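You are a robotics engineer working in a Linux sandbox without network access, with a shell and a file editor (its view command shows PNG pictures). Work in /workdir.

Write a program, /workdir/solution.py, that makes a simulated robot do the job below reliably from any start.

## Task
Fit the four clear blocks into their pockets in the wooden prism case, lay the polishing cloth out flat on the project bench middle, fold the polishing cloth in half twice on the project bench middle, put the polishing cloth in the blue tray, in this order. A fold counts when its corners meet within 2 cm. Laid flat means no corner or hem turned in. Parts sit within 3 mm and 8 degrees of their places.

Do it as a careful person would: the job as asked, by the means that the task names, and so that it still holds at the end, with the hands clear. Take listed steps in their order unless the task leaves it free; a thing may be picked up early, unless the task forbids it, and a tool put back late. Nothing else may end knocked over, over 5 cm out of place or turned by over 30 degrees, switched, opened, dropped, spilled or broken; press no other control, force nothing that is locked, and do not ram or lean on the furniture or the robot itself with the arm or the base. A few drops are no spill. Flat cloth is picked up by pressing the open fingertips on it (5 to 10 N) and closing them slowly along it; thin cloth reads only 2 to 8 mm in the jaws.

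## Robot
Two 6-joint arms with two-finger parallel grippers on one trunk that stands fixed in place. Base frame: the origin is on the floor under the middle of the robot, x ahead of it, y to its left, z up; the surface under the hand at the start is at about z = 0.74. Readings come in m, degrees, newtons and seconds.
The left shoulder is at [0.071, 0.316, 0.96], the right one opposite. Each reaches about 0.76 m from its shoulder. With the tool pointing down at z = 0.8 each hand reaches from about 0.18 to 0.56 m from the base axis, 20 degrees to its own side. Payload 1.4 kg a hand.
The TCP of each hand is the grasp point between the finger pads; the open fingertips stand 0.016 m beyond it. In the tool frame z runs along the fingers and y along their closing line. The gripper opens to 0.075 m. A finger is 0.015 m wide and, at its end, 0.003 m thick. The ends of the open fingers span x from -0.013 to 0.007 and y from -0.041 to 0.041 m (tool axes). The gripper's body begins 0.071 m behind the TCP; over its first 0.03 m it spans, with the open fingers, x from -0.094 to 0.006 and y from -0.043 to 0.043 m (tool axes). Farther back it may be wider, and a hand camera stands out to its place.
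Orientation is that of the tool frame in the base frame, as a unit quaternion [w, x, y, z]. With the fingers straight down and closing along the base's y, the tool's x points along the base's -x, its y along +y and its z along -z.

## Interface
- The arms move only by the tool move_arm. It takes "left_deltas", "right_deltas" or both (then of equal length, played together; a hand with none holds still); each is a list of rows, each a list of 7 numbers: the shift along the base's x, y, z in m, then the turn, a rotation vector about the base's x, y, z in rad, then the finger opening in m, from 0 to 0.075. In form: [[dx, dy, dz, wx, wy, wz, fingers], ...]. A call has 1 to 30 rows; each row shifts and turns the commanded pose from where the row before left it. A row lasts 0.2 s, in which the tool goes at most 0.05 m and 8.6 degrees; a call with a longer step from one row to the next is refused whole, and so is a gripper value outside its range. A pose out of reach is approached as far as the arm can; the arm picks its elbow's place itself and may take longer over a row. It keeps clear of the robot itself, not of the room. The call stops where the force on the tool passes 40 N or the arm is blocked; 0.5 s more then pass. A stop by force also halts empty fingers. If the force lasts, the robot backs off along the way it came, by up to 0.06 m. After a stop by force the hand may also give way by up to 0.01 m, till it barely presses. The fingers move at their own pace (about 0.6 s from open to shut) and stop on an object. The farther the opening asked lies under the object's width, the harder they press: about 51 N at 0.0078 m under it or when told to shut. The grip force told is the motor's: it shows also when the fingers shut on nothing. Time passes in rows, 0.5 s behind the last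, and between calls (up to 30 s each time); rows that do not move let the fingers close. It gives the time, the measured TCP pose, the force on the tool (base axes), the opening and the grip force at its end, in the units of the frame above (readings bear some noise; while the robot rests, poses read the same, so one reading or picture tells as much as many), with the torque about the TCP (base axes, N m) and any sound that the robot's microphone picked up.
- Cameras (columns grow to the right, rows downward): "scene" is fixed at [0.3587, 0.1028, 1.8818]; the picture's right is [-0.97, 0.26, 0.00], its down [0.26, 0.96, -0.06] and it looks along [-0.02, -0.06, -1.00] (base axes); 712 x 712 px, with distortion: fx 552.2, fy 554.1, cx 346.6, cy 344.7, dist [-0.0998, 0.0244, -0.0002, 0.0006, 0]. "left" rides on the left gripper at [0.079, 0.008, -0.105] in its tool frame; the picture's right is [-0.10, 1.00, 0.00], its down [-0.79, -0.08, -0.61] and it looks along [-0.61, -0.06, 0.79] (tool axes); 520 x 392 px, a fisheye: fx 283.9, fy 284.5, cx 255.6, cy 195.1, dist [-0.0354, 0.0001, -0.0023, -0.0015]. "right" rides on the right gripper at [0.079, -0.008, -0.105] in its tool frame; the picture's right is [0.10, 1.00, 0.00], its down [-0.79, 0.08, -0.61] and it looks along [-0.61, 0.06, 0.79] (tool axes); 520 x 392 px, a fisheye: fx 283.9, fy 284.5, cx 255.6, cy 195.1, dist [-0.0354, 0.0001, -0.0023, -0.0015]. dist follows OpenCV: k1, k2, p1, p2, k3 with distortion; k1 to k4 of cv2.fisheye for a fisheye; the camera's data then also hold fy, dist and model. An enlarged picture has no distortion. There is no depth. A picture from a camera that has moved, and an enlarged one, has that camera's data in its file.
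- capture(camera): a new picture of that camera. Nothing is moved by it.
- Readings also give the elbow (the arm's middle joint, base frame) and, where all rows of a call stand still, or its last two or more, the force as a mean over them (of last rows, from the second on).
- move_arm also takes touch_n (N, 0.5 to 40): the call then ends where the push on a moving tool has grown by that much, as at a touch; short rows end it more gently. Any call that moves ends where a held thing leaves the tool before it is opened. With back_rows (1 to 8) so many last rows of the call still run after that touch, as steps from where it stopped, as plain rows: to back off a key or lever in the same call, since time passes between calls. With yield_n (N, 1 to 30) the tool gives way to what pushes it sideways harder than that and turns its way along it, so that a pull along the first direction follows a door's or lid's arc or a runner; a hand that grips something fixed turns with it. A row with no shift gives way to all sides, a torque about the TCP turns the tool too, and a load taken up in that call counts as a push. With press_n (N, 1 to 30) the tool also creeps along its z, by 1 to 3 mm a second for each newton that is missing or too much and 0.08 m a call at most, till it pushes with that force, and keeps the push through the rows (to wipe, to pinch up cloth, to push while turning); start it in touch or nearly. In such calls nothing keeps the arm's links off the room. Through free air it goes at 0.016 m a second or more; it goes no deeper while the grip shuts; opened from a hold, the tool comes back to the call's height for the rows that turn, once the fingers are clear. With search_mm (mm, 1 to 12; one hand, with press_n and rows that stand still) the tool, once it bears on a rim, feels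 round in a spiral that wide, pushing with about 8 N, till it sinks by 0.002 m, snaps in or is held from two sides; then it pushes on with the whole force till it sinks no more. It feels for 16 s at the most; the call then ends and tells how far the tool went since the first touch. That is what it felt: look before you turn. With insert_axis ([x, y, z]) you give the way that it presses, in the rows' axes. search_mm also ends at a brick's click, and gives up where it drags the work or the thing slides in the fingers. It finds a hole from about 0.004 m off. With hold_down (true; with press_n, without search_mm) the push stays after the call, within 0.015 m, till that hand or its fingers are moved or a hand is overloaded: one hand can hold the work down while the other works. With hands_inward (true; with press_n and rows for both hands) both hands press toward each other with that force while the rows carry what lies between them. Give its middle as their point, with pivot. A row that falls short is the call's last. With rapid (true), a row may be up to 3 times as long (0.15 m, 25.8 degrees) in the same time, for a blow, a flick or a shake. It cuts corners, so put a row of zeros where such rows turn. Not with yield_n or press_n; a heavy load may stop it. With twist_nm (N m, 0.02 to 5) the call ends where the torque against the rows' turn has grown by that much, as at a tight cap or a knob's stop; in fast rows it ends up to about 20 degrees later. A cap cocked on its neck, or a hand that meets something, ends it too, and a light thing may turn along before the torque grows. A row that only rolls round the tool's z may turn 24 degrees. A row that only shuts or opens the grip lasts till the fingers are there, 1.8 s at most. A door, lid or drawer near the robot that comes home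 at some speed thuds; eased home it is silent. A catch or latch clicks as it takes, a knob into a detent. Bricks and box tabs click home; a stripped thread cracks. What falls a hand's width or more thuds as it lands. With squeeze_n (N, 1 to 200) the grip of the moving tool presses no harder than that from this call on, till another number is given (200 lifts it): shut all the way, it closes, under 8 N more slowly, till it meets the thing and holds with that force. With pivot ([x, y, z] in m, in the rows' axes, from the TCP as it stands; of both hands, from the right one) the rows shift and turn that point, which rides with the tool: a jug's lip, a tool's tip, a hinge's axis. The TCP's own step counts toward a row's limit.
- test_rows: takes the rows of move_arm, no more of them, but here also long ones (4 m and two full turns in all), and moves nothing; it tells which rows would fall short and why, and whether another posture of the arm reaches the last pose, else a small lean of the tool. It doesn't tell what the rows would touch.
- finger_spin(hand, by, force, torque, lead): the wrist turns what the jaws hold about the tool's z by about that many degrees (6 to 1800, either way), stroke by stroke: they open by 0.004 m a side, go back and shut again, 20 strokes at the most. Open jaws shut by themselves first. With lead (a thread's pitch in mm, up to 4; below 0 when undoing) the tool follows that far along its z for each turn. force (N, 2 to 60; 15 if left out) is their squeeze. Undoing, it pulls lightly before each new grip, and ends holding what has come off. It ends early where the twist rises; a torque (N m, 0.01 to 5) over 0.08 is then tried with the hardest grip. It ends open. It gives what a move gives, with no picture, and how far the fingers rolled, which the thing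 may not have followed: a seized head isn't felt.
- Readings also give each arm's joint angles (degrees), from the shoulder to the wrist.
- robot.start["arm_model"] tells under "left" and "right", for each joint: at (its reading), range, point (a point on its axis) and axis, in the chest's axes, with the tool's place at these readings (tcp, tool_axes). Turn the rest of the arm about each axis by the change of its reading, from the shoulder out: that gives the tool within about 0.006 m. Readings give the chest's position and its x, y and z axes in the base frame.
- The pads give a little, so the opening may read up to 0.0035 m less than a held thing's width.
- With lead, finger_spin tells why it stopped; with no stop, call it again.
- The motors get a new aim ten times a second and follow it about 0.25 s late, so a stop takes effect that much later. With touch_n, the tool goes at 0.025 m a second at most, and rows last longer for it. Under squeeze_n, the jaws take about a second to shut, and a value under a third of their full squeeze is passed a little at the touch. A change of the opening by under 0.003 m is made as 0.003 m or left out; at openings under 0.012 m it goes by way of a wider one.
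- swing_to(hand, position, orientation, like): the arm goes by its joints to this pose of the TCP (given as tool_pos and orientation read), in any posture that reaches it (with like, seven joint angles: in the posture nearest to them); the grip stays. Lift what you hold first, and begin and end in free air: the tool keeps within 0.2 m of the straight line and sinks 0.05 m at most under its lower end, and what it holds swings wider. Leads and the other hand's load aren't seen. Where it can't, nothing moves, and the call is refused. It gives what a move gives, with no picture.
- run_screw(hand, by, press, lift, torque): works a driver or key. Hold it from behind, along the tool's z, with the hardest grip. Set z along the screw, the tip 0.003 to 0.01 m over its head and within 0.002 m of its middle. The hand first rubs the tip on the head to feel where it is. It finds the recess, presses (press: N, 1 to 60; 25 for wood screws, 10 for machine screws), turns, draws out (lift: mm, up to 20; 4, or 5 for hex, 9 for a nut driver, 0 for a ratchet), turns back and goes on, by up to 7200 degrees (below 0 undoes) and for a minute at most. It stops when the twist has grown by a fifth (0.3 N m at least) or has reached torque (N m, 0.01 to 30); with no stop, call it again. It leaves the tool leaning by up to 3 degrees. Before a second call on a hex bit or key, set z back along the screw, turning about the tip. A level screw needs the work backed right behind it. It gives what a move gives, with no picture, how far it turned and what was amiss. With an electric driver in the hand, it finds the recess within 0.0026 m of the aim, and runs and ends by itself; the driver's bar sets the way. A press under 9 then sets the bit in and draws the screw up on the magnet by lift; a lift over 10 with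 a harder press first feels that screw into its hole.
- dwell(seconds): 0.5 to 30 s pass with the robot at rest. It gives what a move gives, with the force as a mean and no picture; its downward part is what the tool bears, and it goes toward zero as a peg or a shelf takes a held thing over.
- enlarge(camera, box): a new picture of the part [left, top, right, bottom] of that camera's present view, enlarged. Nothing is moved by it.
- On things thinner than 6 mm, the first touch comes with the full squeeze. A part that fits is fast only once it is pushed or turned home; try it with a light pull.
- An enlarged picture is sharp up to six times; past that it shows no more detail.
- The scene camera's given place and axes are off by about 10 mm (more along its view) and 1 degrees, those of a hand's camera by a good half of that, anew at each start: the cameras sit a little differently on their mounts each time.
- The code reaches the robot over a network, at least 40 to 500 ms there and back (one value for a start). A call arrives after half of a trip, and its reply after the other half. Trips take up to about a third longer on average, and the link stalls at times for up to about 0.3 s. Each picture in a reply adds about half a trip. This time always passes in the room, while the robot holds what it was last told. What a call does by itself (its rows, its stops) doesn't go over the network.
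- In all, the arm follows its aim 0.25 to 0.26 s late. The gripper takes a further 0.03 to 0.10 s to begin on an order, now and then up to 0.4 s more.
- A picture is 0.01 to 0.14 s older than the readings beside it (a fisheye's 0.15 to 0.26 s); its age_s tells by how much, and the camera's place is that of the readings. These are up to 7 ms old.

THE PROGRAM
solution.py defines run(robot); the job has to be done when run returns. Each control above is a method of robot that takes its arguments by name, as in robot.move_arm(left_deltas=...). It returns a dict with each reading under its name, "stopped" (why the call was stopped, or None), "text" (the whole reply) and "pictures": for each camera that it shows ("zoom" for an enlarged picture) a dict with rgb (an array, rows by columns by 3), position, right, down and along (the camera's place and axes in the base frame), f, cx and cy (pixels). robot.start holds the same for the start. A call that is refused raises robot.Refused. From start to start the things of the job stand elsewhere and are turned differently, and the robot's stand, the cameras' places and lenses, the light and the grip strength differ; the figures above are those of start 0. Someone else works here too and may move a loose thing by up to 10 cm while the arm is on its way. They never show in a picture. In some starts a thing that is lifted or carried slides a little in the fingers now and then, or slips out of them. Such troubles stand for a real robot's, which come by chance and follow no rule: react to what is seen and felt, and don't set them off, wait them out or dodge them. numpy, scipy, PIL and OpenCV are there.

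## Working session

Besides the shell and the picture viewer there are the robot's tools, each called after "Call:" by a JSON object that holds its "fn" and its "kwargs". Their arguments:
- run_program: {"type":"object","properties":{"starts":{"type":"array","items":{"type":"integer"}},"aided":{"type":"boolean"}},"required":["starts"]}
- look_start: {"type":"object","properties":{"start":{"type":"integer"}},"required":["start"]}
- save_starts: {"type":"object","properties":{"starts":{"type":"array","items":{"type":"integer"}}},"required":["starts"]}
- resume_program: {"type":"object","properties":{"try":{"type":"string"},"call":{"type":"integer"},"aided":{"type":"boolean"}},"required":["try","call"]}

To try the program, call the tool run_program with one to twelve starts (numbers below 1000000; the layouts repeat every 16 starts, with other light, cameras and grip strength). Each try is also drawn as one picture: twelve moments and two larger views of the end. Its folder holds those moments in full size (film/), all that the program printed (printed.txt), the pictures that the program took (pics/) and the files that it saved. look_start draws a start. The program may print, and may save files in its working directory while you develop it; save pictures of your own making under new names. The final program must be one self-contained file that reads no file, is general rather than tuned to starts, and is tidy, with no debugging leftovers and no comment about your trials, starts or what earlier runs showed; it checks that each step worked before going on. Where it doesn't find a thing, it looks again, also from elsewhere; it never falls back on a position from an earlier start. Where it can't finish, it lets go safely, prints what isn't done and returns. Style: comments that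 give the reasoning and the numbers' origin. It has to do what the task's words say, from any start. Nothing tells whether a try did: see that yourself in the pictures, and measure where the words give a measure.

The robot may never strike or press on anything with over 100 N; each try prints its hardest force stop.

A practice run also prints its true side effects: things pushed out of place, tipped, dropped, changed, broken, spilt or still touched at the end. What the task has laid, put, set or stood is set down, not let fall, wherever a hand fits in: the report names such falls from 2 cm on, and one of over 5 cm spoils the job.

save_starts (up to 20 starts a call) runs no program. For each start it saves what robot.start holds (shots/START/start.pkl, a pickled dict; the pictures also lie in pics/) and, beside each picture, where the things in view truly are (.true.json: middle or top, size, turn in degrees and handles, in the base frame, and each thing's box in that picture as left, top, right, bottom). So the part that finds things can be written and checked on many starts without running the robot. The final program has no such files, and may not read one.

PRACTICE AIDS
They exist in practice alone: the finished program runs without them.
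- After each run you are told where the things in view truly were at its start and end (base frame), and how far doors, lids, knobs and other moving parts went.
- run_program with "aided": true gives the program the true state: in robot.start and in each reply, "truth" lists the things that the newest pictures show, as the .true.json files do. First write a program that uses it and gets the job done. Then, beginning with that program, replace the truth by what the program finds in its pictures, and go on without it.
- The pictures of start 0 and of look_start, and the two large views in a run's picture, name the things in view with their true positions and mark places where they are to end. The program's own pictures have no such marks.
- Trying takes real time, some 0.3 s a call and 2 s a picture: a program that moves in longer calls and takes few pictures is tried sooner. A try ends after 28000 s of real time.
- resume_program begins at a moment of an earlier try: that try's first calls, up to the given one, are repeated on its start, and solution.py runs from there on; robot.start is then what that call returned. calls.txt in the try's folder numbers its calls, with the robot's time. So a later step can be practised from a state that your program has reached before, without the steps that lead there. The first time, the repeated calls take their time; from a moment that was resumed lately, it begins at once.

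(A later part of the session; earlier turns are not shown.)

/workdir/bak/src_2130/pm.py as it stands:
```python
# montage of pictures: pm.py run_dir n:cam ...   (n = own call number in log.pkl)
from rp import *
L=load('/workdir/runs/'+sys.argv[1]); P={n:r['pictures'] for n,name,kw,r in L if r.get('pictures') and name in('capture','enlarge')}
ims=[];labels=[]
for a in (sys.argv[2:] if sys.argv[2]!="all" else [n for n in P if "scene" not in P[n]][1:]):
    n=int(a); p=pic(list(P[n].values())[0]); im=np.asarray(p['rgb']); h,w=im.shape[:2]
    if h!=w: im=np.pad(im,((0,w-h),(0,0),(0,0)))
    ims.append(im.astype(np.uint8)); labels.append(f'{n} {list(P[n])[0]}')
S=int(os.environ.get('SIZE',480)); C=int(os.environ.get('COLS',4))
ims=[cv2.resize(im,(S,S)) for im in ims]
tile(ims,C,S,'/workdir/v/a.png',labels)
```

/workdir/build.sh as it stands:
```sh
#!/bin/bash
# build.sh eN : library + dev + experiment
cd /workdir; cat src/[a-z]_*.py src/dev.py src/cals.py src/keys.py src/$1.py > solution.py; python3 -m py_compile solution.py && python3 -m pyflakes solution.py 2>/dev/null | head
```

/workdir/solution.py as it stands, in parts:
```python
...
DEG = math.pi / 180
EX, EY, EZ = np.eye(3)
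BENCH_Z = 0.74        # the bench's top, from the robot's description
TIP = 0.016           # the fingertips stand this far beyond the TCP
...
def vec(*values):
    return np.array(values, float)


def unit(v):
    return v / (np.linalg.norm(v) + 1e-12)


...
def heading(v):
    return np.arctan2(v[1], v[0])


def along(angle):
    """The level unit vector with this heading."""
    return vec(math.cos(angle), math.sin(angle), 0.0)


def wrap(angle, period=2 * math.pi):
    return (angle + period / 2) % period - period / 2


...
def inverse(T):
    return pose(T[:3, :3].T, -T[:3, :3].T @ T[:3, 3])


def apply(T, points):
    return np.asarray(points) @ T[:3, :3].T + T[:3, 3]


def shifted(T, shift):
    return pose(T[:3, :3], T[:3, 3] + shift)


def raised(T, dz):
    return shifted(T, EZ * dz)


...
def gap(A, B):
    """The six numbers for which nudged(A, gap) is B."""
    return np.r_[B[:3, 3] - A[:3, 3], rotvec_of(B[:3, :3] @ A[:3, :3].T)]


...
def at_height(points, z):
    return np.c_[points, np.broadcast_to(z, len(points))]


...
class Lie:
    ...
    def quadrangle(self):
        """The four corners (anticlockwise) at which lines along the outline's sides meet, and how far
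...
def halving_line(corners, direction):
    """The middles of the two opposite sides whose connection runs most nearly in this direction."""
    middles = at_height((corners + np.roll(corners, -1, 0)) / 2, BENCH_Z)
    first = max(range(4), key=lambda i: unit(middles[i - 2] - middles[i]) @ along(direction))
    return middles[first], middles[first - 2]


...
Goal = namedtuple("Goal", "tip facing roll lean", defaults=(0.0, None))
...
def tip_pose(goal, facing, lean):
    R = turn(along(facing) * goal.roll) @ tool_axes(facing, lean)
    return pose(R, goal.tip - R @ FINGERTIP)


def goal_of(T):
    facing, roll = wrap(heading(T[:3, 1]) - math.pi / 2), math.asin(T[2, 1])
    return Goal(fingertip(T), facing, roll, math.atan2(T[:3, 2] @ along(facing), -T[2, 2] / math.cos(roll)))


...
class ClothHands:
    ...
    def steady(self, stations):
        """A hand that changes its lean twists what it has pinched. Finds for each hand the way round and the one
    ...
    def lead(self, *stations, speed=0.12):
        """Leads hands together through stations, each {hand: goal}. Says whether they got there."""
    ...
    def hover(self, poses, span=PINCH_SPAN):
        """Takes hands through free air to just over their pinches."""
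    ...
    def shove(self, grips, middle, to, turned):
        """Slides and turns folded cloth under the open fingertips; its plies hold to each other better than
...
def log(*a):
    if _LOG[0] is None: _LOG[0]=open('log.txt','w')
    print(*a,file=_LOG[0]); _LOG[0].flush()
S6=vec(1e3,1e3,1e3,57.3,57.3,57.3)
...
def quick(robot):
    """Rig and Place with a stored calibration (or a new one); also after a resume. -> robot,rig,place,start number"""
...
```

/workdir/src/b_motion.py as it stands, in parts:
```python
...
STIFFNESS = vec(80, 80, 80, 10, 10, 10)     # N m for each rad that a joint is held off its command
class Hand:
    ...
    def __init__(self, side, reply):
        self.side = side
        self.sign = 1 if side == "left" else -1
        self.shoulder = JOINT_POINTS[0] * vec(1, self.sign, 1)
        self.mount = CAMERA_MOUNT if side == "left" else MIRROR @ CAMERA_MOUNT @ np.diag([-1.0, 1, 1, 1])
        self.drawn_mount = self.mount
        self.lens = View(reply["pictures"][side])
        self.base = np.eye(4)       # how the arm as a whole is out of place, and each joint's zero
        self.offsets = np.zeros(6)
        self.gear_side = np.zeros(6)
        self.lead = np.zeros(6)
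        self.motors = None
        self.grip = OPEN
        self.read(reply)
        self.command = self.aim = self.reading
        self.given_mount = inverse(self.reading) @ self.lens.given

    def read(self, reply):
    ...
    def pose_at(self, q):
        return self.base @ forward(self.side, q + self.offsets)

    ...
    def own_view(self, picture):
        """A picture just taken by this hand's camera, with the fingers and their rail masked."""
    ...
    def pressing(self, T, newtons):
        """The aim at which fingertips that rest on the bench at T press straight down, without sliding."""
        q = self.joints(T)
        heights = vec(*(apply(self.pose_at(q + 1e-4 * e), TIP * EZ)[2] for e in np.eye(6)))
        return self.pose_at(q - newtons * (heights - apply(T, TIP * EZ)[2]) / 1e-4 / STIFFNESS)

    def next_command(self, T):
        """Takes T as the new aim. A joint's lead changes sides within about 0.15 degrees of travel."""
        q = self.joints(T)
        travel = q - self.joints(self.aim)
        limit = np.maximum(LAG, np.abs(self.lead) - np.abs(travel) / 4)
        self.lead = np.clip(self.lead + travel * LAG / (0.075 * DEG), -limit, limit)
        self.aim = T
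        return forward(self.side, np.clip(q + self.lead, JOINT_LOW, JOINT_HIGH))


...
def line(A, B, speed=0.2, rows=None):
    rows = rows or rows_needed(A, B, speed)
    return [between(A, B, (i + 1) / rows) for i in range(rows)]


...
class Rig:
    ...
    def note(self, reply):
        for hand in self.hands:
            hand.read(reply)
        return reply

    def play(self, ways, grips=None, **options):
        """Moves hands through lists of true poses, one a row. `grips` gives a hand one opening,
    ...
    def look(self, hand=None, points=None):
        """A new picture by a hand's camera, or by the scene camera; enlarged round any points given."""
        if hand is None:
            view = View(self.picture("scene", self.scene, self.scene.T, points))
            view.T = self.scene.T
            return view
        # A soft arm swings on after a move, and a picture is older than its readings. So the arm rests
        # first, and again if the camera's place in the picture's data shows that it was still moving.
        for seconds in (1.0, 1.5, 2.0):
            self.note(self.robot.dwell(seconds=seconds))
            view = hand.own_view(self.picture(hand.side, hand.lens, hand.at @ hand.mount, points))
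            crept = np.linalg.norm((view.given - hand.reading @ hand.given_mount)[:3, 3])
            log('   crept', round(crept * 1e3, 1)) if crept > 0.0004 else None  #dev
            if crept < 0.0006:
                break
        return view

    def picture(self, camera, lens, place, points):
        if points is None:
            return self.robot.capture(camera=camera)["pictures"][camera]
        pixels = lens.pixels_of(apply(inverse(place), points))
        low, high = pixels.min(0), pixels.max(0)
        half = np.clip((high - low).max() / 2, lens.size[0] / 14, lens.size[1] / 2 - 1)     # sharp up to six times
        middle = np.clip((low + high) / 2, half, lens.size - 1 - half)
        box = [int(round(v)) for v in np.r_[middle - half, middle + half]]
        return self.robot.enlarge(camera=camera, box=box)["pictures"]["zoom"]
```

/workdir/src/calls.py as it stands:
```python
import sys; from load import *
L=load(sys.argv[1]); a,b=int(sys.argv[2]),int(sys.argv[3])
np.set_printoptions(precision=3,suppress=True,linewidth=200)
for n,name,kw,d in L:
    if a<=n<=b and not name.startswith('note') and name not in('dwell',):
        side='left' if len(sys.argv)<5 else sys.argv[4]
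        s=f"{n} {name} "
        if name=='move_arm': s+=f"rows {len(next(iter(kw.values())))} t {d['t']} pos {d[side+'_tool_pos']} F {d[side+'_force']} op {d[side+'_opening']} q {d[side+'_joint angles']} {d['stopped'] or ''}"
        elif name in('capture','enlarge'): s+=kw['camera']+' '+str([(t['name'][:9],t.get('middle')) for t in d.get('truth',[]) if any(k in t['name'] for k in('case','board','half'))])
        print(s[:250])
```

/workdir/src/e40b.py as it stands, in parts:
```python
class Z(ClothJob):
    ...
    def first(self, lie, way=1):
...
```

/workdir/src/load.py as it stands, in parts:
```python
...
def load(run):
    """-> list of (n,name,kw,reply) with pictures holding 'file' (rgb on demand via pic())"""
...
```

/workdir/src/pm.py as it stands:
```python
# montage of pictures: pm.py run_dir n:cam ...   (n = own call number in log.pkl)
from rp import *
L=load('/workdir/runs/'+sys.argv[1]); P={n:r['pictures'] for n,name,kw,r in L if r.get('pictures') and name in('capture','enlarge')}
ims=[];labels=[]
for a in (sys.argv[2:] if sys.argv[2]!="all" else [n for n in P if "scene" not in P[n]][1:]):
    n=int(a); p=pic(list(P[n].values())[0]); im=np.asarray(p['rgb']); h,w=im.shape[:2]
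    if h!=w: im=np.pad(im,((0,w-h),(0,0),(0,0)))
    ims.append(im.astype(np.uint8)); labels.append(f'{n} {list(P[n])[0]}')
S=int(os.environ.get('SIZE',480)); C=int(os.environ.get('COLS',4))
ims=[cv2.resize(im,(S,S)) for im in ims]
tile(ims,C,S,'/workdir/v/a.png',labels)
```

View /workdir/v/a.png

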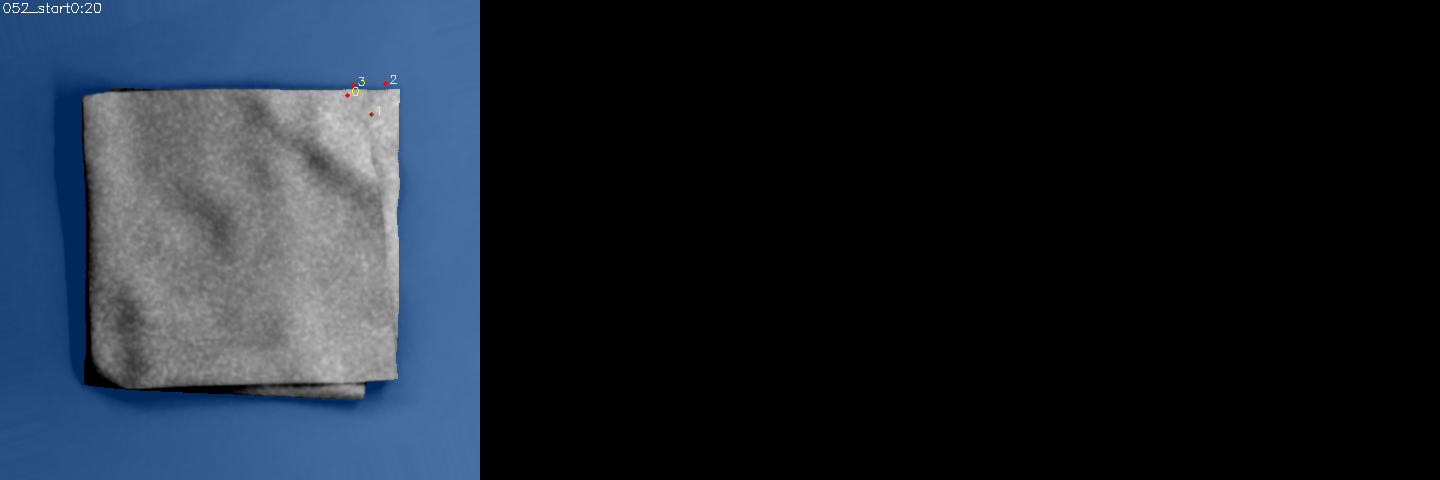

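```bash
cd /workdir
tail -32 src/e38b.py; cat mk.sh last.sh; cat > src/e42b.py <<'EOF'

class Z(ClothJob):
    def zlog(self, tag, hand=None):
        self.rig.robot.capture(camera=(hand or self.right).side)
        C = np.array(self.rig.robot.truth['polishing cloth']['own_corners']); D = cdist(C, C) * 1e3; m = C.mean(0) * vec(1, 1, 0) + BENCH_Z * EZ
        log('   ', self.rig.robot.n, tag, [h.opening for h in (self.right, self.left)], (m[:2] * 1e3).round(), ((C - m) * 1e3).round().astype(int).tolist(),
            np.array([D[0,1],D[2,3],D[1,2],D[0,3],D[0,2],D[1,3]]).round(), 'top', self.rig.robot.truth['polishing cloth']['top_z'])

    def square_up(self, lie, wide=0.046, narrow=0.024, off=0.003, drop=0.0055, force=4, slant=20 * DEG, band=0.025, hand=None):
        corners = at_height(lie.quadrangle()[0], BENCH_Z)
        back, crease = halving_line(corners[:, :2], 190 * DEG)
        outward = unit(back - crease); aside = np.cross(outward, EZ)
        rim = at_height(lie.rim, BENCH_Z)
        far = rim[(rim - crease) @ outward > 0.12]
        edge = (far @ aside).max() - band
        near = far[np.abs(far @ aside - edge) < 0.008]
        fence = outward * ((near @ outward).max() + off) + aside * edge + BENCH_Z * EZ
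        d = along(heading(outward) + slant)
        self.facing_play = 8 * DEG
        strain, stations = min((self.steady([{h: Goal(fence - d * wide / 2, heading(d) + math.pi / 2)}]) for h in ([hand] if hand else self.rig.hands)), key=lambda o: o[0])
        hand, goal = stations[0].popitem()
        side = np.sign(along(goal.facing + math.pi / 2) @ d)
        jaws = np.linspace(wide, narrow, round((wide - narrow) / 0.004) + 1)
        steps = [tip_pose(Goal(fence - d * w / 2 + EZ * (0.007 - drop / 2), goal.facing, -side * math.asin(drop / (w + 0.003))), goal.facing, goal.lean) for w in jaws]
        log(' square', hand.side, round(strain, 1), fence, round(goal.facing / DEG), round(goal.lean / DEG))
        self.hover({hand: steps[0]}, wide)
        self.lead({hand: goal_of(raised(steps[0], 0.035))}, {hand: goal_of(raised(steps[0], 0.012))})
        miss = -np.clip(gap(hand.aim, hand.at)[:3], -0.004, 0.004) * vec(1, 1, 0)
        steps = [shifted(T, miss) for T in steps]
        pressed = [hand.pressing(T, force) for T in steps]
        self.rig.play({hand: line(hand.aim, steps[0], rows=2) + line(steps[0], pressed[0], rows=2)})
        log('   at', (gap(shifted(steps[0], -miss), hand.at) * S6).round(1), hand.force); self.zlog('down', hand)
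        self.rig.play({hand: pressed + pressed[-1:]}, {hand: np.r_[jaws, narrow]})
        log('   at', (gap(shifted(steps[-1], -miss), hand.at) * S6).round(1), hand.force); self.zlog('shut', hand)
        self.rig.play({hand: line(hand.aim, steps[-1], rows=1) + line(steps[-1], raised(steps[-1], 0.04), rows=4)})
        self.zlog('lifted', hand)
        self.tag = 'fed'
        return self.look()

def run(robot):
    robot, rig, place, s = quick(robot)
    try:
        job = Z(place); job.tag = 'fold2'; lie = job.look(); R, L = job.right, job.left
        experiment(job, lie, R, L)
    except Exception:
        import traceback; log(traceback.format_exc())
    log('end', robot.n, _tm.time() - robot.t0)
EOF
python3 - <<'EOF'
import re
p='/workdir/src/b_motion.py'; s=open(p).read()
a=s.index("        # A soft arm swings on after a move"); b=s.index("    def picture(self, camera")
s=s[:a]+'''        # A soft arm swings on after a move, and a picture is older than its readings. So the arm rests first.
        self.note(self.robot.dwell(seconds=1.0))
        return hand.own_view(self.picture(hand.side, hand.lens, hand.at @ hand.mount, points))

'''+s[b:]
s=s.replace("        self.given_mount = inverse(self.reading) @ self.lens.given\n","")
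open(p,'w').write(s)
EOF
grep -n "given" src/[a-l]_*.py | head; ./mk.sh e42 'def experiment(job, lie, R, L): lie = job.square_up(lie, hand=R); lie = job.square_up(lie, off=-0.006, drop=0.004, wide=0.036, narrow=0.02, hand=R)'; python3 src/names.py solution.py
```

```text
            for T in Ts[1:]: steps += line(steps[-1], T, 0.04)
            pressed = [hand.pressing(T, force) for T in steps]
            jaws = np.broadcast_to(opening, 2)
            way = line(hand.aim, raised(Ts[0], 0.025), 0.15) + line(raised(Ts[0], 0.025), Ts[0], rows=3) + line(Ts[0], pressed[0], rows=3)
            stop = self.rig.play({hand: way}, {hand: jaws[0]})
            way = pressed[1:] + pressed[-1:] * 2
            if jaws[0] != jaws[1]: way = way + way[-1:] * 4
            stop2 = self.rig.play({hand: way}, {hand: np.linspace(*jaws, len(way))})
            log('  stroke', stop, stop2, (gap(steps[-1], hand.at) * S6).round(1), hand.force); self.zlog(name + ' in')
            if jaws[0] > jaws[1]: self.rig.set_grip(hand, jaws[0], rows=2)
            back = shifted(steps[-1], unit(points[0] - points[-1]) * 0.006 * (h < 0.004))
            self.rig.play({hand: [back] + line(back, raised(back, 0.04), rows=4)}); self.zlog(name)
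        self.rig.play({h: line(h.aim, raised(h.aim, 0.08)) for h in (pinner, hand)}); self.zlog('free')

    def peer(self, hand, target, facing, lean=50, distance=0.2):
        T = viewpoint(hand, target, distance, tool_axes(facing * DEG, lean * DEG))
        low = apply(T, HAND_OUTLINE)[:, 2].min() - BENCH_Z
        T = raised(T, max(0, 0.03 - low)); log('  peer', hand.reaches(T), low)
        if hand.reaches(T):
            self.rig.play({hand: sweep(hand, hand.aim, raised(T, 0.06)) + line(raised(T, 0.06), T)}, {hand: OPEN})
            self.rig.look(hand)
            self.rig.play({hand: line(T, raised(T, 0.08))})

def run(robot):
    robot,rig,place,s=quick(robot); job=Z(place); R,L=rig.right,rig.left
    try:
        place.park()
        lie=job.begin('turned')
        exec(ACT, globals(), locals())
    except Exception:
        import traceback; log(traceback.format_exc())
    log('end',robot.n,_tm.time()-robot.t0)
#!/bin/bash
# mk.sh eN 'python line' : library + eNb.py + line
cd /workdir; (cat src/$1b.py; echo "$2") > src/$1.py; ./build.sh $1
#!/bin/bash
# log of the last run + montage of all its hand pictures and zooms
cd /workdir; date; d=$(ls -d runs/* | tail -1); cat $d/log.txt | cut -c1-250; cd src; COLS=${COLS:-5} SIZE=${SIZE:-390} python3 pm.py $(basename $d) ${@:-all}
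src/a_geom.py:209:    """A picture with its lens. `given` is the camera pose that came with it (x right,
src/a_geom.py:220:        self.given = pose(u @ vt, picture["position"])
src/a_geom.py:221:        self.T = self.given
src/b_motion.py:213:        """A new picture by a hand's camera, or by the scene camera; enlarged round any points given."""
src/d_calib.py:58:        return arms, nudged(rig.scene.given, x[34:40]), places
src/g_plan.py:30:    # end at a given level.
src/g_plan.py:82:    """Chooses moves for one block, given where everything is now."""
src/k_clothhands.py:4:# Handling cloth. Moves are given for the fingertips; the hands lean as their reach demands.
src/k_clothhands.py:11:# Where the fingertips are to be. `roll` tips the wrist to the right of `facing`; `lean` is free if not given.
src/l_clothjob.py:337:        # The hands lay a fold best toward the robot, so the strip is given a quarter turn.
unused globals ['BlockJob', 'run', 'szoom', 'top_of']
methods never used ['feed_top', 'fold_twice', 'lay_out', 'make_room', 'on_level', 'put_away', 'szoom', 'tray_back', 'work']
attrs stored never read []
attrs read never defined ['FLOOR', 'FOAM', 'FRAME', 'POCKETS', 'slant']
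```

Call:
{"fn": "resume_program", "kwargs": {"try": "052_start0", "call": 142, "aided": true}}

```text
start 0: the program ran to its end; ended at 451 s after 34 calls; force stops 1, the hardest at 48 N; side effects: none; picture: runs/061_start0/film.png
truly, at the start (base frame, m): wooden prism case middle [0.608, 0.378, 0.75], turned 172.0 degrees; triangular prism middle [0.346, 0.395, 0.765], turned -70.0 degrees; half-round block middle [0.266, 0.523, 0.754], turned -86.0 degrees; oblong block middle [0.436, 0.367, 0.765], turned -126.0 degrees; round block middle [0.458, 0.475, 0.759], turned -96.0 degrees; polishing cloth middle [0.446, 0.063, 0.764], its own corners [[0.435, 0.18, 0.741], [0.477, 0.101, 0.741], [0.435, -0.082, 0.741], [0.411, 0.116, 0.776]], 17% lying open; cloth tray top [0.451, -0.242, 0.744], turned -96.0 degrees; prism board middle [0.369, 0.438, 0.746], turned -90.0 degrees; blue tray middle [0.451, -0.242, 0.752], turned -96.0 degrees
truly, at the end (base frame, m): wooden prism case middle [0.608, 0.378, 0.75], turned 172.0 degrees; triangular prism middle [0.346, 0.395, 0.765], turned -70.0 degrees; half-round block middle [0.266, 0.523, 0.754], turned -86.0 degrees; oblong block middle [0.436, 0.367, 0.765], turned -126.0 degrees; round block middle [0.458, 0.475, 0.759], turned -96.0 degrees; polishing cloth middle [0.342, 0.032, 0.744], its own corners [[0.436, -0.027, 0.741], [0.443, -0.013, 0.741], [0.457, -0.027, 0.742], [0.447, -0.029, 0.746]], 27% lying open; project bench middle top [0.49, 0.108, 0.74], turned -90.0 degrees; cloth tray top [0.452, -0.286, 0.744], turned -97.0 degrees; prism board middle [0.369, 0.438, 0.746], turned -90.0 degrees
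```

```bash
cd /workdir; ./last.sh
```

```text
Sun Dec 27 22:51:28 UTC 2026
4 == fold2 share 0.27 quad [175. 185. 183. 181.] flaw 12 open 0.27 top 0.762 mid [ 0.484 -0.028] d01,23,12,03,02,13 [17. 19. 19.  7. 23. 20.] C [[-10, 0, 0], [4, 11, 0], [13, -6, 0], [-7, -6, 2]] 
 square right 0.0 [ 0.5072 -0.0068  0.74  ] 113 0
   at [-50.5  10.2   0.    5.8   3.   -1.6] [-1.3 -2.   3.6]
    9 down [0.0455, 0.0] [450. -18.] [[-6, -1, 1], [1, 12, 0], [11, -4, 4], [-6, -7, 11]] [14. 18. 19. 12. 17. 23.] top 0.761
   at [-107.2  -18.4   -1.6   -5.4  -16.3   29. ] [-0.5 -2.4  1.2]
    11 shut [0.0229, 0.0] [400. -37.] [[-5, -3, 0], [-3, 8, 1], [10, -3, 7], [0, -1, 16]] [11. 14. 18. 17. 17. 18.] top 0.763
    13 lifted [0.0228, 0.0] [446. -20.] [[-10, -3, 1], [-4, 10, 1], [11, -3, 4], [2, -2, 9]] [14. 10. 20. 14. 21. 16.] top 0.768
17 == fed share 0.26 quad [177. 178. 178. 185.] flaw 11 open 0.26 top 0.768 mid [ 0.446 -0.02 ] d01,23,12,03,02,13 [14. 10. 20. 14. 21. 16.] C [[-10, -3, -3], [-4, 10, -3], [11, -3, 0], [2, -2, 5]] 
 square right 0.0 [0.4514 0.0008 0.74  ] 129 0
   at [-11.9   9.5  -0.9   2.2   3.1   0.4] [-2.6 -1.8  8.4]
    22 down [0.0356, 0.0] [446. -20.] [[-9, -3, 0], [-3, 10, 0], [11, -3, 4], [2, -3, 10]] [14. 11. 20. 15. 20. 17.] top 0.768
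   at [-12.8   8.   -0.4   2.1   3.4   0.1] [-2.6  0.2  7. ]
    24 shut [0.019, 0.0] [444. -22.] [[-10, -3, 0], [-4, 10, 0], [12, -4, 4], [2, -3, 10]] [14. 12. 21. 15. 21. 17.] top 0.767
    26 lifted [0.0192, 0.0] [446. -24.] [[-10, -3, 1], [-3, 11, 1], [11, -3, 2], [1, -5, 6]] [16. 11. 20. 12. 21. 17.] top 0.767
30 == fed share 0.27 quad [176. 179. 179. 185.] flaw 10 open 0.27 top 0.767 mid [ 0.446 -0.024] d01,23,12,03,02,13 [16. 11. 20. 12. 21. 17.] C [[-10, -3, -2], [-3, 11, -2], [11, -3, -1], [1, -5, 3]] 
end 30 103.9659309387207
```

View /workdir/v/a.png

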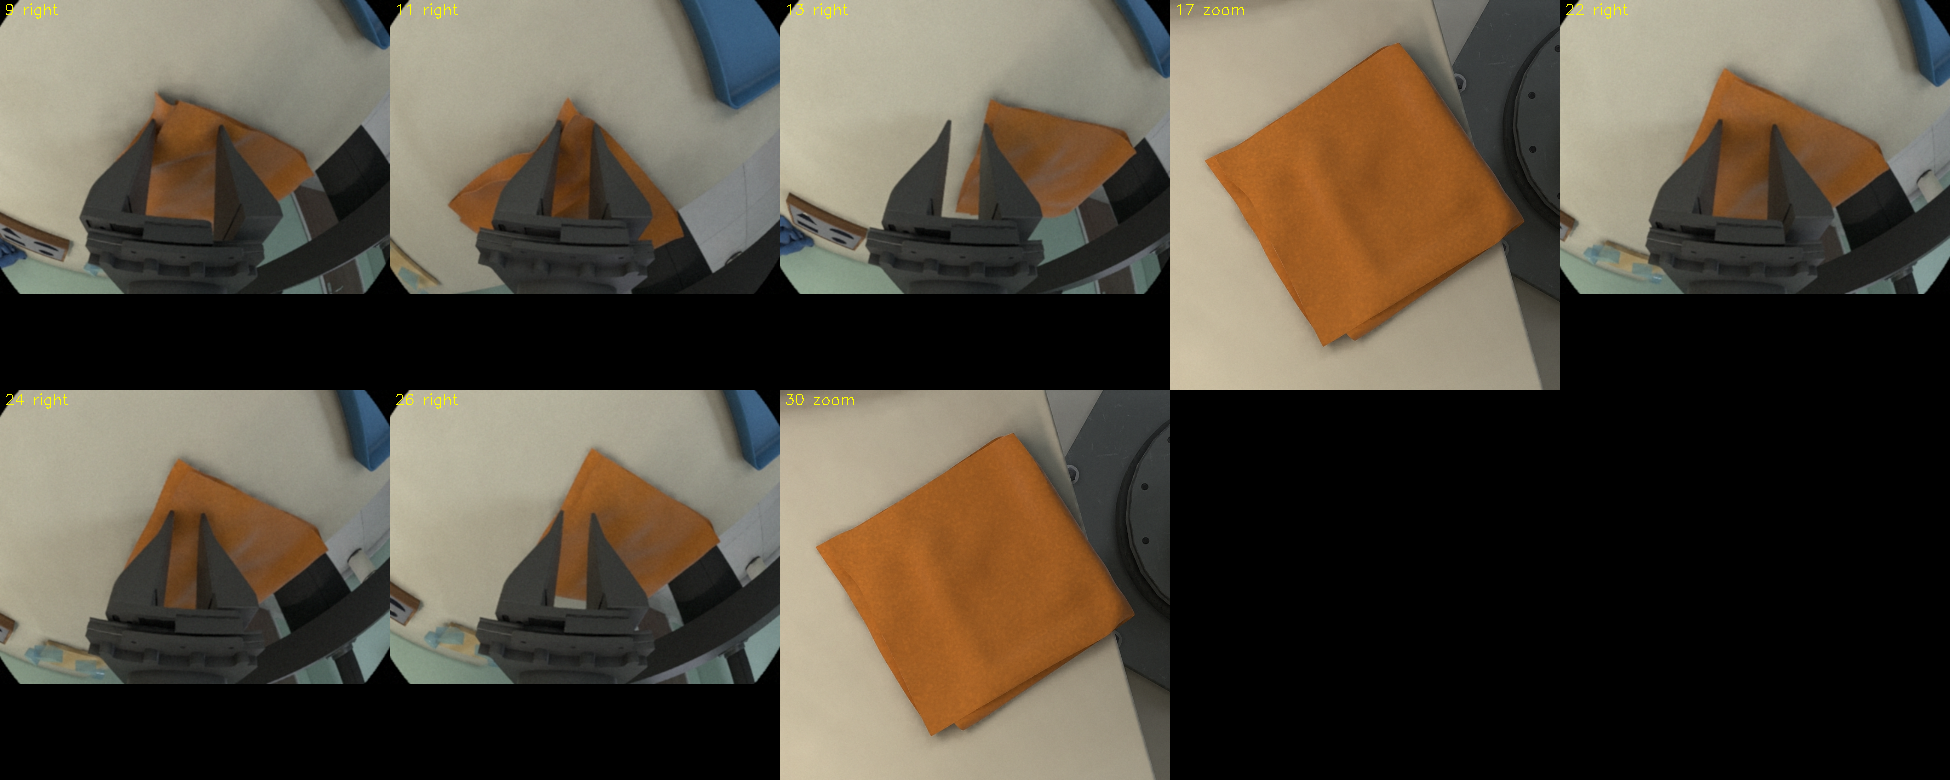

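```bash
cd /workdir/src; python3 calls.py ../runs/061_start0 4 26 right | grep move_arm; python3 - <<'EOF'
from load import *
L=load('../runs/061_start0')
for n,name,kw,d in L:
    if n in(7,8,10) and name=='move_arm': print(n,np.round(np.array(kw['right_deltas']),4)); print(d['text'][:700])
EOF
sed -n 60,150p a_geom.py
```

```text
5 move_arm rows 16 t 405.7 pos [0.4135, -0.4065, 0.9002] F [-1.1, 0.6, 0.4] op 0.0464 q [-21.4, 31.5, 0.0, 82.7, 67.6, 69.0, -46.4] 
6 move_arm rows 16 t 409.5 pos [0.482, -0.0188, 0.8434] F [0.0, 0.8, 0.7] op 0.0464 q [25.3, 63.4, 0.0, 41.6, 75.4, 50.0, -83.2] 
7 move_arm rows 6 t 411.6 pos [0.4802, -0.0133, 0.7731] F [-2.0, -1.2, -0.1] op 0.0464 q [32.7, 74.3, 0.0, 32.6, 74.6, 70.8, -75.7] 
8 move_arm rows 4 t 413.6 pos [0.4292, 0.0038, 0.7615] F [-1.3, -2.0, 3.6] op 0.0455 q [41.6, 68.4, 0.0, 47.5, 69.7, 81.7, -76.0] 
10 move_arm rows 8 t 416.2 pos [0.384, -0.0176, 0.7601] F [-0.5, -2.4, 1.2] op 0.0229 q [52.2, 50.5, 0.0, 87.8, 44.9, 103.8, -93.9] stopped in row 8 (right hand): the force on the tool passed its limit at 48 N (the readings are from after the stop); 
12 move_arm rows 5 t 418.1 pos [0.4716, -0.0001, 0.7847] F [0.9, 0.7, -0.5] op 0.0228 q [38.8, 73.6, 0.0, 31.6, 77.1, 83.5, -80.6] 
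14 move_arm rows 16 t 422.3 pos [0.3666, -0.4415, 0.893] F [1.5, -1.2, -0.1] op 0.0228 q [-21.7, 27.7, 0.0, 90.3, 65.5, 87.1, -37.0] 
15 move_arm rows 15 t 426.0 pos [0.1082, -0.4949, 0.9755] F [-0.4, 0.0, -0.3] op 0.0228 q [-74.1, -8.9, 0.0, 113.3, 72.5, 91.2, -5.0] 
18 move_arm rows 18 t 431.1 pos [0.3933, -0.3627, 0.8937] F [-2.2, 1.9, -0.7] op 0.0358 q [-4.6, 26.1, 0.0, 92.8, 64.4, 90.8, -49.3] 
19 move_arm rows 17 t 435.1 pos [0.4147, 0.0092, 0.8339] F [-2.3, -2.2, -0.7] op 0.0358 q [47.2, 60.8, 0.0, 47.2, 80.5, 92.2, -91.4] 
20 move_arm rows 6 t 437.1 pos [0.4171, 0.0079, 0.7626] F [0.3, 0.7, 1.3] op 0.0358 q [44.6, 65.1, 0.0, 54.2, 68.3, 85.8, -89.8] 
21 move_arm rows 4 t 438.5 pos [0.4183, 0.0075, 0.7607] F [-2.6, -1.8, 8.4] op 0.0356 q [44.4, 65.7, 0.0, 53.5, 68.5, 85.7, -90.3] 
23 move_arm rows 6 t 440.6 pos [0.4242, 0.0114, 0.7611] F [-2.6, 0.2, 7.0] op 0.019 q [44.1, 77.5, 0.0, 30.4, 84.3, 85.2, -90.7] 
25 move_arm rows 5 t 442.6 pos [0.4393, 0.0187, 0.7883] F [-2.0, -1.1, -0.6] op 0.0192 q [43.7, 78.7, 0.0, 21.2, 88.8, 85.9, -91.0] 
7 [[ 2.300e-03  6.000e-04 -1.690e-02 -1.231e-01 -4.040e-02 -1.750e-02
   4.600e-02]
 [-1.000e-03  1.400e-03 -1.580e-02 -1.126e-01 -2.880e-02 -7.600e-03
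   4.600e-02]
 [-2.900e-03  2.000e-04 -1.560e-02 -1.174e-01 -2.160e-02 -6.800e-03
   4.600e-02]
 [ 2.800e-03  2.300e-03 -1.440e-02 -1.120e-02 -1.870e-02  3.730e-02
   4.600e-02]
 [-1.000e-04  2.000e-04 -6.400e-03 -9.300e-03 -2.200e-03  1.120e-02
   4.600e-02]
 [-1.000e-04  1.000e-04 -2.300e-03 -3.300e-03 -8.000e-04  4.000e-03
   4.600e-02]]
t: 411.6
left_tool_pos: [0.1204, 0.4988, 0.9775]
left_orientation: [-0.045, -0.481, 0.875, -0.02]
left_force: [-0.3, 0.2, -0.7]
left_wrist_torque: [-0.02, 0.04, -0.07]
left_opening: 0.0
left_grasp_force: 34.7
left_joint angles: [-69.3, 0.1, 0.0, 106.2, 79.0, 91.6, -11.7]
left_elbow: [0.0668, 0.3189, 1.2239]
right_tool_pos: [0.4802, -0.0133, 0.7731]
right_orientation: [-0.048, 0.798, -0.579, -0.159]
right_force: [-2.0, -1.2, -0.1]
right_wrist_torque: [0.02, 0.0, -0.03]
right_opening: 0.0464
right_grasp_force: 0.0
right_joint angles: [32.7, 74.3, 0.0, 32.6, 74.6, 70.8, -75.7]
right_elbow: [0.2911, -0.152, 1.032]
right joints allow a turn about the tool's z of: [10.0, -40.0]
chest position: [0.
8 [[-0.0064 -0.0015 -0.0045 -0.121  -0.0322  0.0796  0.046 ]
 [-0.0056 -0.0016 -0.0051 -0.1158 -0.0445  0.0814  0.046 ]
 [-0.0221  0.0094 -0.0094  0.1176 -0.0071  0.0901  0.046 ]
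 [-0.0326  0.009  -0.0057 -0.0748  0.0967 -0.084   0.046 ]]
t: 413.6
left_tool_pos: [0.1203, 0.4988, 0.9775]
left_orientation: [-0.045, -0.482, 0.875, -0.02]
left_force: [0.8, 1.4, 0.2]
left_wrist_torque: [0.01, 0.03, 0.01]
left_opening: 0.0
left_grasp_force: 35.3
left_joint angles: [-69.4, 0.1, 0.0, 106.3, 79.0, 91.6, -11.7]
left_elbow: [0.0668, 0.3189, 1.2239]
right_tool_pos: [0.4292, 0.0038, 0.7615]
right_orientation: [0.025, 0.85, -0.519, -0.084]
right_force: [-1.3, -2.0, 3.6]
right_wrist_torque: [0.01, -0.12, 0.0]
right_opening: 0.0455
right_grasp_force: 0.0
right_joint angles: [41.6, 68.4, 0.0, 47.5, 69.7, 81.7, -76.0]
right_elbow: [0.2582, -0.124, 1.0571]
right joints allow a turn about the tool's z of: [30.0, -40.0]
chest position: [0.0001, -
10 [[-0.0326  0.009  -0.0057 -0.0748  0.0967 -0.084   0.046 ]
 [-0.0363 -0.0113 -0.0317  0.0192  0.0754  0.1045  0.0423]
 [-0.0153 -0.0176 -0.0078 -0.1214 -0.028   0.0805  0.0387]
 [-0.007  -0.0058 -0.0066 -0.0703 -0.05    0.1207  0.035 ]
 [-0.03    0.0077 -0.0158 -0.0379 -0.0091  0.1431  0.0313]
 [-0.0136 -0.047  -0.0075  0.0641  0.0762  0.0483  0.0277]
 [-0.0042 -0.0481 -0.0109 -0.0324  0.0656  0.0871  0.024 ]
 [-0.0042 -0.0481 -0.0109 -0.0324  0.0656  0.0871  0.024 ]]
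t: 416.2
left_tool_pos: [0.1208, 0.4986, 0.9774]
left_orientation: [-0.045, -0.481, 0.875, -0.02]
left_force: [-0.2, -0.5, 0.0]
left_wrist_torque: [0.01, 0.01, 0.01]
left_opening: 0.0
left_grasp_force: 34.9
left_joint angles: [-69.3, 0.2, 0.0, 106.2, 79.0, 91.6, -11.6]
left_elbow: [0.0668, 0.3189, 1.2239]
right_tool_pos: [0.384, -0.0176, 0.7601]
right_orientation: [0.069, 0.95, -0.287, 0.103]
right_force: [-0.5, -2.4, 1.2]
right_wrist_torque: [-0.05, 0.0, 0.0]
right_opening: 0.0229
right_grasp_force: 0.0
right_joint angles: [52.2, 50.5, 0.0, 87.8, 44.9, 103.8, -93.9]
right_elbow: [0.1969, -0.124, 1.1279]
right joints allow a turn about the tool's z of: [220.0, -20.0]
chest position: [0.0001,
    if R is not None:
        T[:3, :3] = R
    T[:3, 3] = p
    return T


def inverse(T):
    return pose(T[:3, :3].T, -T[:3, :3].T @ T[:3, 3])


def apply(T, points):
    return np.asarray(points) @ T[:3, :3].T + T[:3, 3]


def shifted(T, shift):
    return pose(T[:3, :3], T[:3, 3] + shift)


def raised(T, dz):
    return shifted(T, EZ * dz)


def nudged(T, x):
    """T turned by x[3:] about its own origin and shifted by x[:3] (outer axes)."""
    return pose(turn(x[3:6]) @ T[:3, :3], T[:3, 3] + x[:3])


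def gap(A, B):
    """The six numbers for which nudged(A, gap) is B."""
    return np.r_[B[:3, 3] - A[:3, 3], rotvec_of(B[:3, :3] @ A[:3, :3].T)]


def level_pose(x, y, z, yaw):
    return pose(turn(EZ * yaw), (x, y, z))


def tool_axes(facing, lean=0.0):
    """Fingers down, the hand's camera looking toward the heading `facing`, the jaws
    closing across it. `lean` swings the fingertips forward, about the closing line."""
    return turn(EZ * facing) @ turn(EY * (math.pi - lean))


# ---------------------------------------------------------------------------
# The arm. The numbers are robot.start["arm_model"] of the left arm, turned back
# to zero readings, in the base frame; the right arm is its mirror image.
# ---------------------------------------------------------------------------

JOINT_POINTS = np.array([[0.06, 0.3, 0.96], [0.08, 0.3, 0.96], [0.08, 0.3, 1.224],
                         [0.02, 0.3, 1.469], [0.02, 0.3, 1.543], [0.02, 0.3, 1.543]])
JOINT_AXES = np.array([-EZ, EY, EY, EY, -EX, EY])
TOOL_AT_ZERO = pose(np.array([[1.0, 0, 0], [0, 0, -1], [0, 1, 0]]), (0.064, 0.1337, 1.543))
JOINT_LOW = vec(-148, -88, 2, -88, 2, -118) * DEG
JOINT_HIGH = vec(173, 118, 175, 88, 178, 118) * DEG
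MIRROR = np.diag([1.0, -1.0, 1.0, 1.0])


def link_frames(q):
    """How far each link of the left arm is carried from its place at zero readings."""
    frames, T = [], np.eye(4)
    for angle, point, axis in zip(q, JOINT_POINTS, JOINT_AXES):
        R = turn(axis * angle)
        T = T @ pose(R, point - R @ point)
        frames.append(T)
    return frames


def forward(side, q):
    T = link_frames(q)[-1] @ TOOL_AT_ZERO
    return T if side == "left" else MIRROR @ T @ MIRROR


def joints_for(side, T):
    """The elbow-up joint angles for a tool pose, limits aside; too far off, the arm is straight."""
    if side == "right":
        T = MIRROR @ T @ MIRROR
    wrist = apply(T, apply(inverse(TOOL_AT_ZERO), JOINT_POINTS[5])) - JOINT_POINTS[0]
    azimuth = heading(wrist)
    R = turn(-EZ * azimuth) @ T[:3, :3]
    q5 = math.acos(np.clip(-R[1, 2], -1, 1))
    pitch = math.atan2(R[0, 2], R[2, 2]) % (2 * math.pi)
    upper, fore, crank, last = 0.264, math.hypot(0.06, 0.245), math.atan2(0.06, 0.245), 0.074
    r = math.hypot(wrist[0], wrist[1]) - 0.02 - last * math.sin(pitch)
    z = wrist[2] - last * math.cos(pitch)
    cosine = np.clip((r * r + z * z - upper ** 2 - fore ** 2) / (2 * upper * fore), -1, 1)
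    bend = math.acos(cosine)
    q2 = math.atan2(r, z) - math.atan2(fore * math.sin(bend), upper + fore * cosine)
    rest = turn(EX * q5) @ turn(-EY * pitch) @ R @ TOOL_AT_ZERO[:3, :3].T
    return vec(-azimuth, q2, bend + crank, pitch - q2 - bend - crank, q5,
               math.atan2(rest[0, 2], rest[0, 0]))
```

```bash
cd /workdir; python3 - <<'EOF'
p='/workdir/src/b_motion.py'; s=open(p).read()
old=s[s.index("        heights = vec(*(apply(self.pose_at(q + 1e-4 * e)"):s.index("    def next_command")]
s=s.replace(old,'''        heights = vec(*(apply(self.pose_at(q + 1e-4 * e), TIP * EZ)[2] for e in [*np.eye(6), 0]))
        return self.pose_at(q - newtons * (heights[:6] - heights[6]) / 1e-4 / STIFFNESS)

''')
open(p,'w').write(s)
p='/workdir/src/e42b.py'; s=open(p).read()
s=s.replace("band=0.025, hand=None):","band=0.025, hand=None, toward=270 * DEG):").replace("halving_line(corners[:, :2], 190 * DEG)","halving_line(corners[:, :2], toward)")
s=s.replace("Goal(fence - d * wide / 2, heading(d) + math.pi / 2)}","Goal(fence - d * wide / 2, heading(d) + math.pi / 2, math.asin(drop / narrow))}")
s=s.replace("def run(robot):",'''    def swing(self, lie, to, hand, facing):
        back, crease = halving_line(lie.quadrangle()[0], 190 * DEG); middle = (back + crease) / 2
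        self.shove({hand: Goal(middle, facing * DEG)}, middle, vec(*to, BENCH_Z), 1.15 * wrap(270 * DEG - heading(crease - back)))
        self.tag = 'shoved'
        return self.look()

def run(robot):''')
open(p,'w').write(s)
EOF
./mk.sh e42 'def experiment(job, lie, R, L): lie = job.swing(lie, (0.40, 0.08), R, -20); lie = job.square_up(lie, hand=L); lie = job.square_up(lie, hand=L)'; python3 src/names.py solution.py | head -1
```

```text
unused globals ['BlockJob', 'run', 'szoom', 'top_of']
```

Call:
{"fn": "resume_program", "kwargs": {"try": "052_start0", "call": 142, "aided": true}}

```text
start 0: the program ran to its end; ended at 467 s after 39 calls; force stops 0; side effects: none; picture: runs/062_start0/film.png
truly, at the start (base frame, m): wooden prism case middle [0.608, 0.378, 0.75], turned 172.0 degrees; triangular prism middle [0.346, 0.395, 0.765], turned -70.0 degrees; half-round block middle [0.266, 0.523, 0.754], turned -86.0 degrees; oblong block middle [0.436, 0.367, 0.765], turned -126.0 degrees; round block middle [0.458, 0.475, 0.759], turned -96.0 degrees; polishing cloth middle [0.446, 0.063, 0.764], its own corners [[0.435, 0.18, 0.741], [0.477, 0.101, 0.741], [0.435, -0.082, 0.741], [0.411, 0.116, 0.776]], 17% lying open; cloth tray top [0.451, -0.242, 0.744], turned -96.0 degrees; prism board middle [0.369, 0.438, 0.746], turned -90.0 degrees; blue tray middle [0.451, -0.242, 0.752], turned -96.0 degrees
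truly, at the end (base frame, m): wooden prism case middle [0.608, 0.378, 0.75], turned 172.0 degrees; triangular prism middle [0.346, 0.395, 0.765], turned -70.0 degrees; half-round block middle [0.266, 0.523, 0.754], turned -86.0 degrees; oblong block middle [0.436, 0.367, 0.765], turned -126.0 degrees; round block middle [0.458, 0.475, 0.759], turned -96.0 degrees; polishing cloth middle [0.395, 0.075, 0.744], its own corners [[0.463, 0.16, 0.741], [0.45, 0.172, 0.741], [0.466, 0.183, 0.741], [0.467, 0.168, 0.743]], 27% lying open; project bench middle top [0.49, 0.108, 0.74], turned -90.0 degrees; cloth tray top [0.452, -0.286, 0.744], turned -97.0 degrees; prism board middle [0.369, 0.438, 0.746], turned -90.0 degrees
```

```bash
cd /workdir; ./last.sh
```

```text
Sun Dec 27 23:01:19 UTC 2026
4 == fold2 share 0.27 quad [175. 185. 182. 180.] flaw 12 open 0.27 top 0.762 mid [ 0.484 -0.028] d01,23,12,03,02,13 [17. 19. 19.  7. 23. 20.] C [[-10, 0, 0], [4, 11, 0], [13, -6, 0], [-7, -6, 2]] 
 shove ['right'] 100.21793994211401
13 == shoved share 0.27 quad [181. 175. 184. 182.] flaw 12 open 0.27 top 0.763 mid [0.463 0.169] d01,23,12,03,02,13 [18. 18. 19.  7. 23. 19.] C [[1, -10, 0], [-12, 2, 0], [4, 13, 0], [6, -5, 2]] 
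 square left 0.0 [0.4515 0.1817 0.74  ] 390 0
   at [-2.4  1.4 -4.7  0.5  0.4 -0.2] [ 0.5 -0.2  6.4]
    17 down [0.075, 0.0454] [463. 169.] [[1, -10, 1], [-12, 2, 1], [4, 13, 1], [6, -4, 4]] [18. 17. 19.  8. 23. 19.] top 0.763
   at [-0.1 -2.4 -5.4 -0.2 -0.1  0.1] [ 2.1 -0.8  1.6]
    19 shut [0.075, 0.023] [463. 169.] [[1, -10, 1], [-12, 2, 1], [5, 12, 1], [5, -3, 4]] [18. 15. 20.  9. 22. 18.] top 0.763
    21 lifted [0.075, 0.0231] [462. 170.] [[2, -11, 1], [-12, 2, 1], [5, 12, 1], [6, -4, 3]] [18. 16. 19.  8. 23. 18.] top 0.763
24 == fed share 0.27 quad [181. 175. 183. 182.] flaw 12 open 0.27 top 0.763 mid [0.462 0.17 ] d01,23,12,03,02,13 [18. 16. 19.  8. 23. 18.] C [[2, -11, 0], [-12, 2, 0], [5, 12, 0], [6, -4, 2]] 
 square left 0.0 [0.4516 0.1813 0.74  ] 390 0
   at [-2.   2.3 -4.8  0.5  0.7 -0. ] [ 0.4 -1.   6.4]
    28 down [0.075, 0.046] [462. 170.] [[2, -11, 1], [-12, 1, 1], [5, 12, 1], [6, -3, 4]] [18. 15. 19.  9. 23. 18.] top 0.763
   at [ 0.6 -2.3 -5.3  0.4 -0.2 -0.1] [ 1.  -1.7  2.3]
    30 shut [0.075, 0.0236] [462. 171.] [[1, -11, 1], [-12, 1, 1], [5, 12, 1], [5, -3, 4]] [18. 15. 20.  9. 23. 18.] top 0.763
    32 lifted [0.075, 0.0238] [462. 171.] [[2, -11, 1], [-12, 1, 1], [5, 12, 1], [6, -3, 3]] [18. 15. 19.  9. 23. 18.] top 0.763
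35 == fed share 0.27 quad [181. 176. 184. 181.] flaw 11 open 0.27 top 0.763 mid [0.462 0.171] d01,23,12,03,02,13 [18. 15. 19.  9. 23. 18.] C [[2, -11, 0], [-12, 1, 0], [5, 12, 0], [6, -3, 2]] 
end 35 165.48737835884094
```

View /workdir/v/a.png

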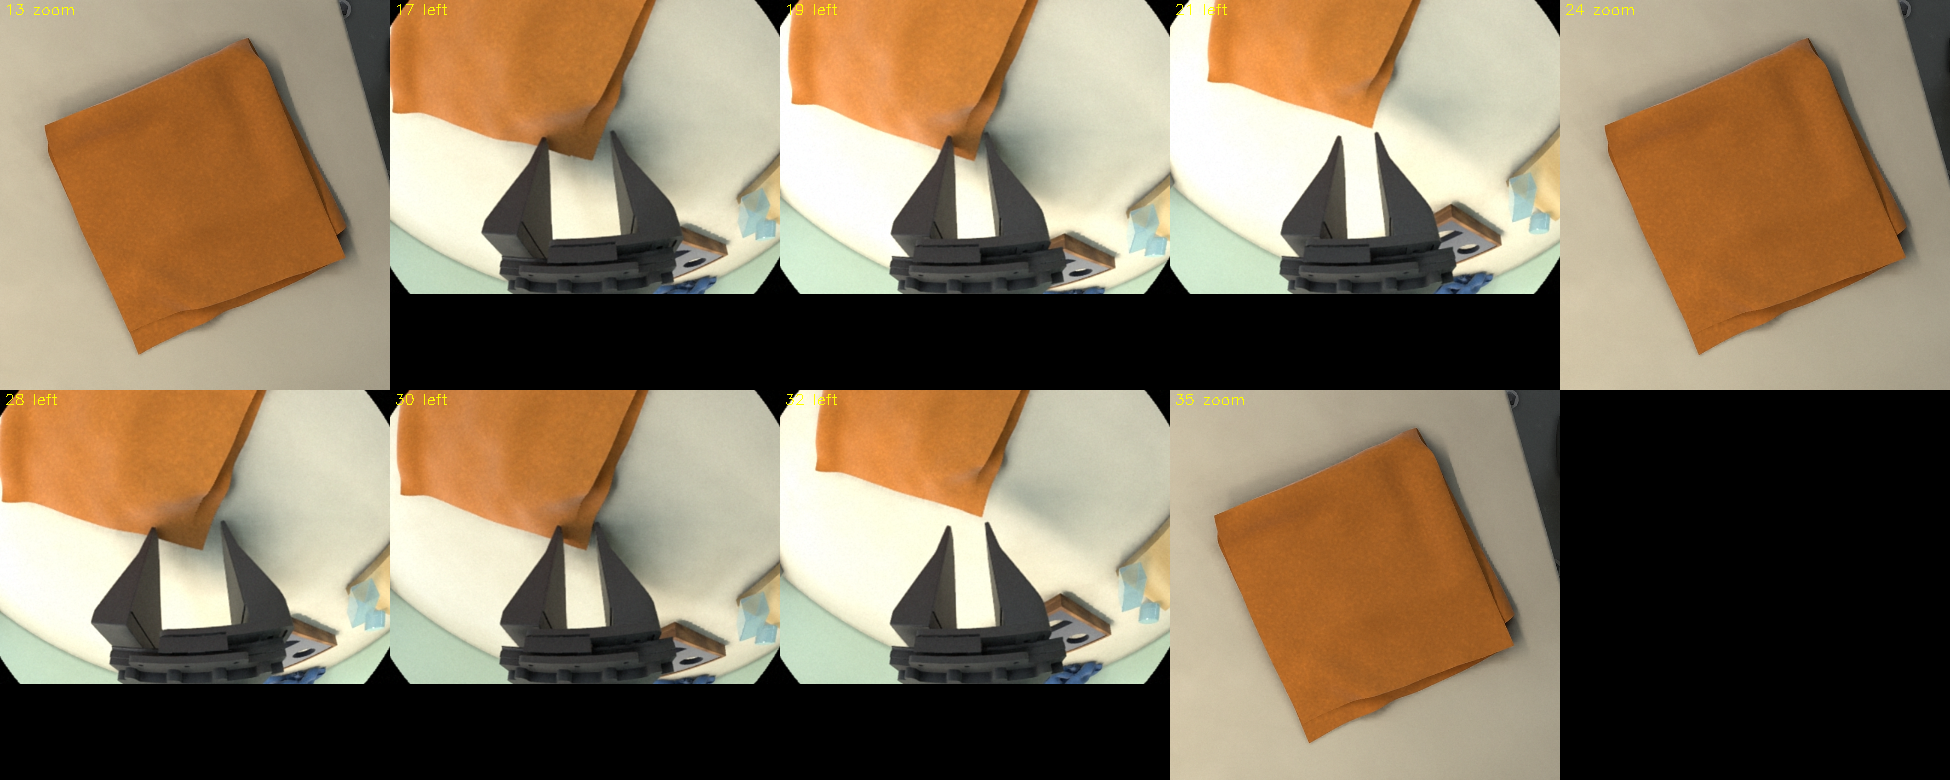

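```bash
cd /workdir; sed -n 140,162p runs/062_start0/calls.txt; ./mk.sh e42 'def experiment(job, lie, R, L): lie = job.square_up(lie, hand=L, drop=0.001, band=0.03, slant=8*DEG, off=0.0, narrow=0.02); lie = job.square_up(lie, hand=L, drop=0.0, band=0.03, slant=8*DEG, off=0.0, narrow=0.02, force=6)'
```

```text
140 396.3 s move_arm
141 396.5 s capture
142 396.9 s enlarge
143 398.2 s dwell
144 398.4 s capture
145 398.6 s capture
146 398.9 s capture
147 399.9 s swing_to
148 400.8 s swing_to
149 400.9 s capture
150 401.4 s enlarge
151 406.3 s move_arm
152 410.2 s move_arm
153 412.1 s move_arm
154 416.3 s move_arm
155 420.2 s move_arm
156 424.1 s move_arm
157 428.0 s move_arm
158 428.2 s capture
159 428.5 s enlarge
160 433.9 s move_arm
161 435.9 s move_arm
162 437.4 s move_arm
```

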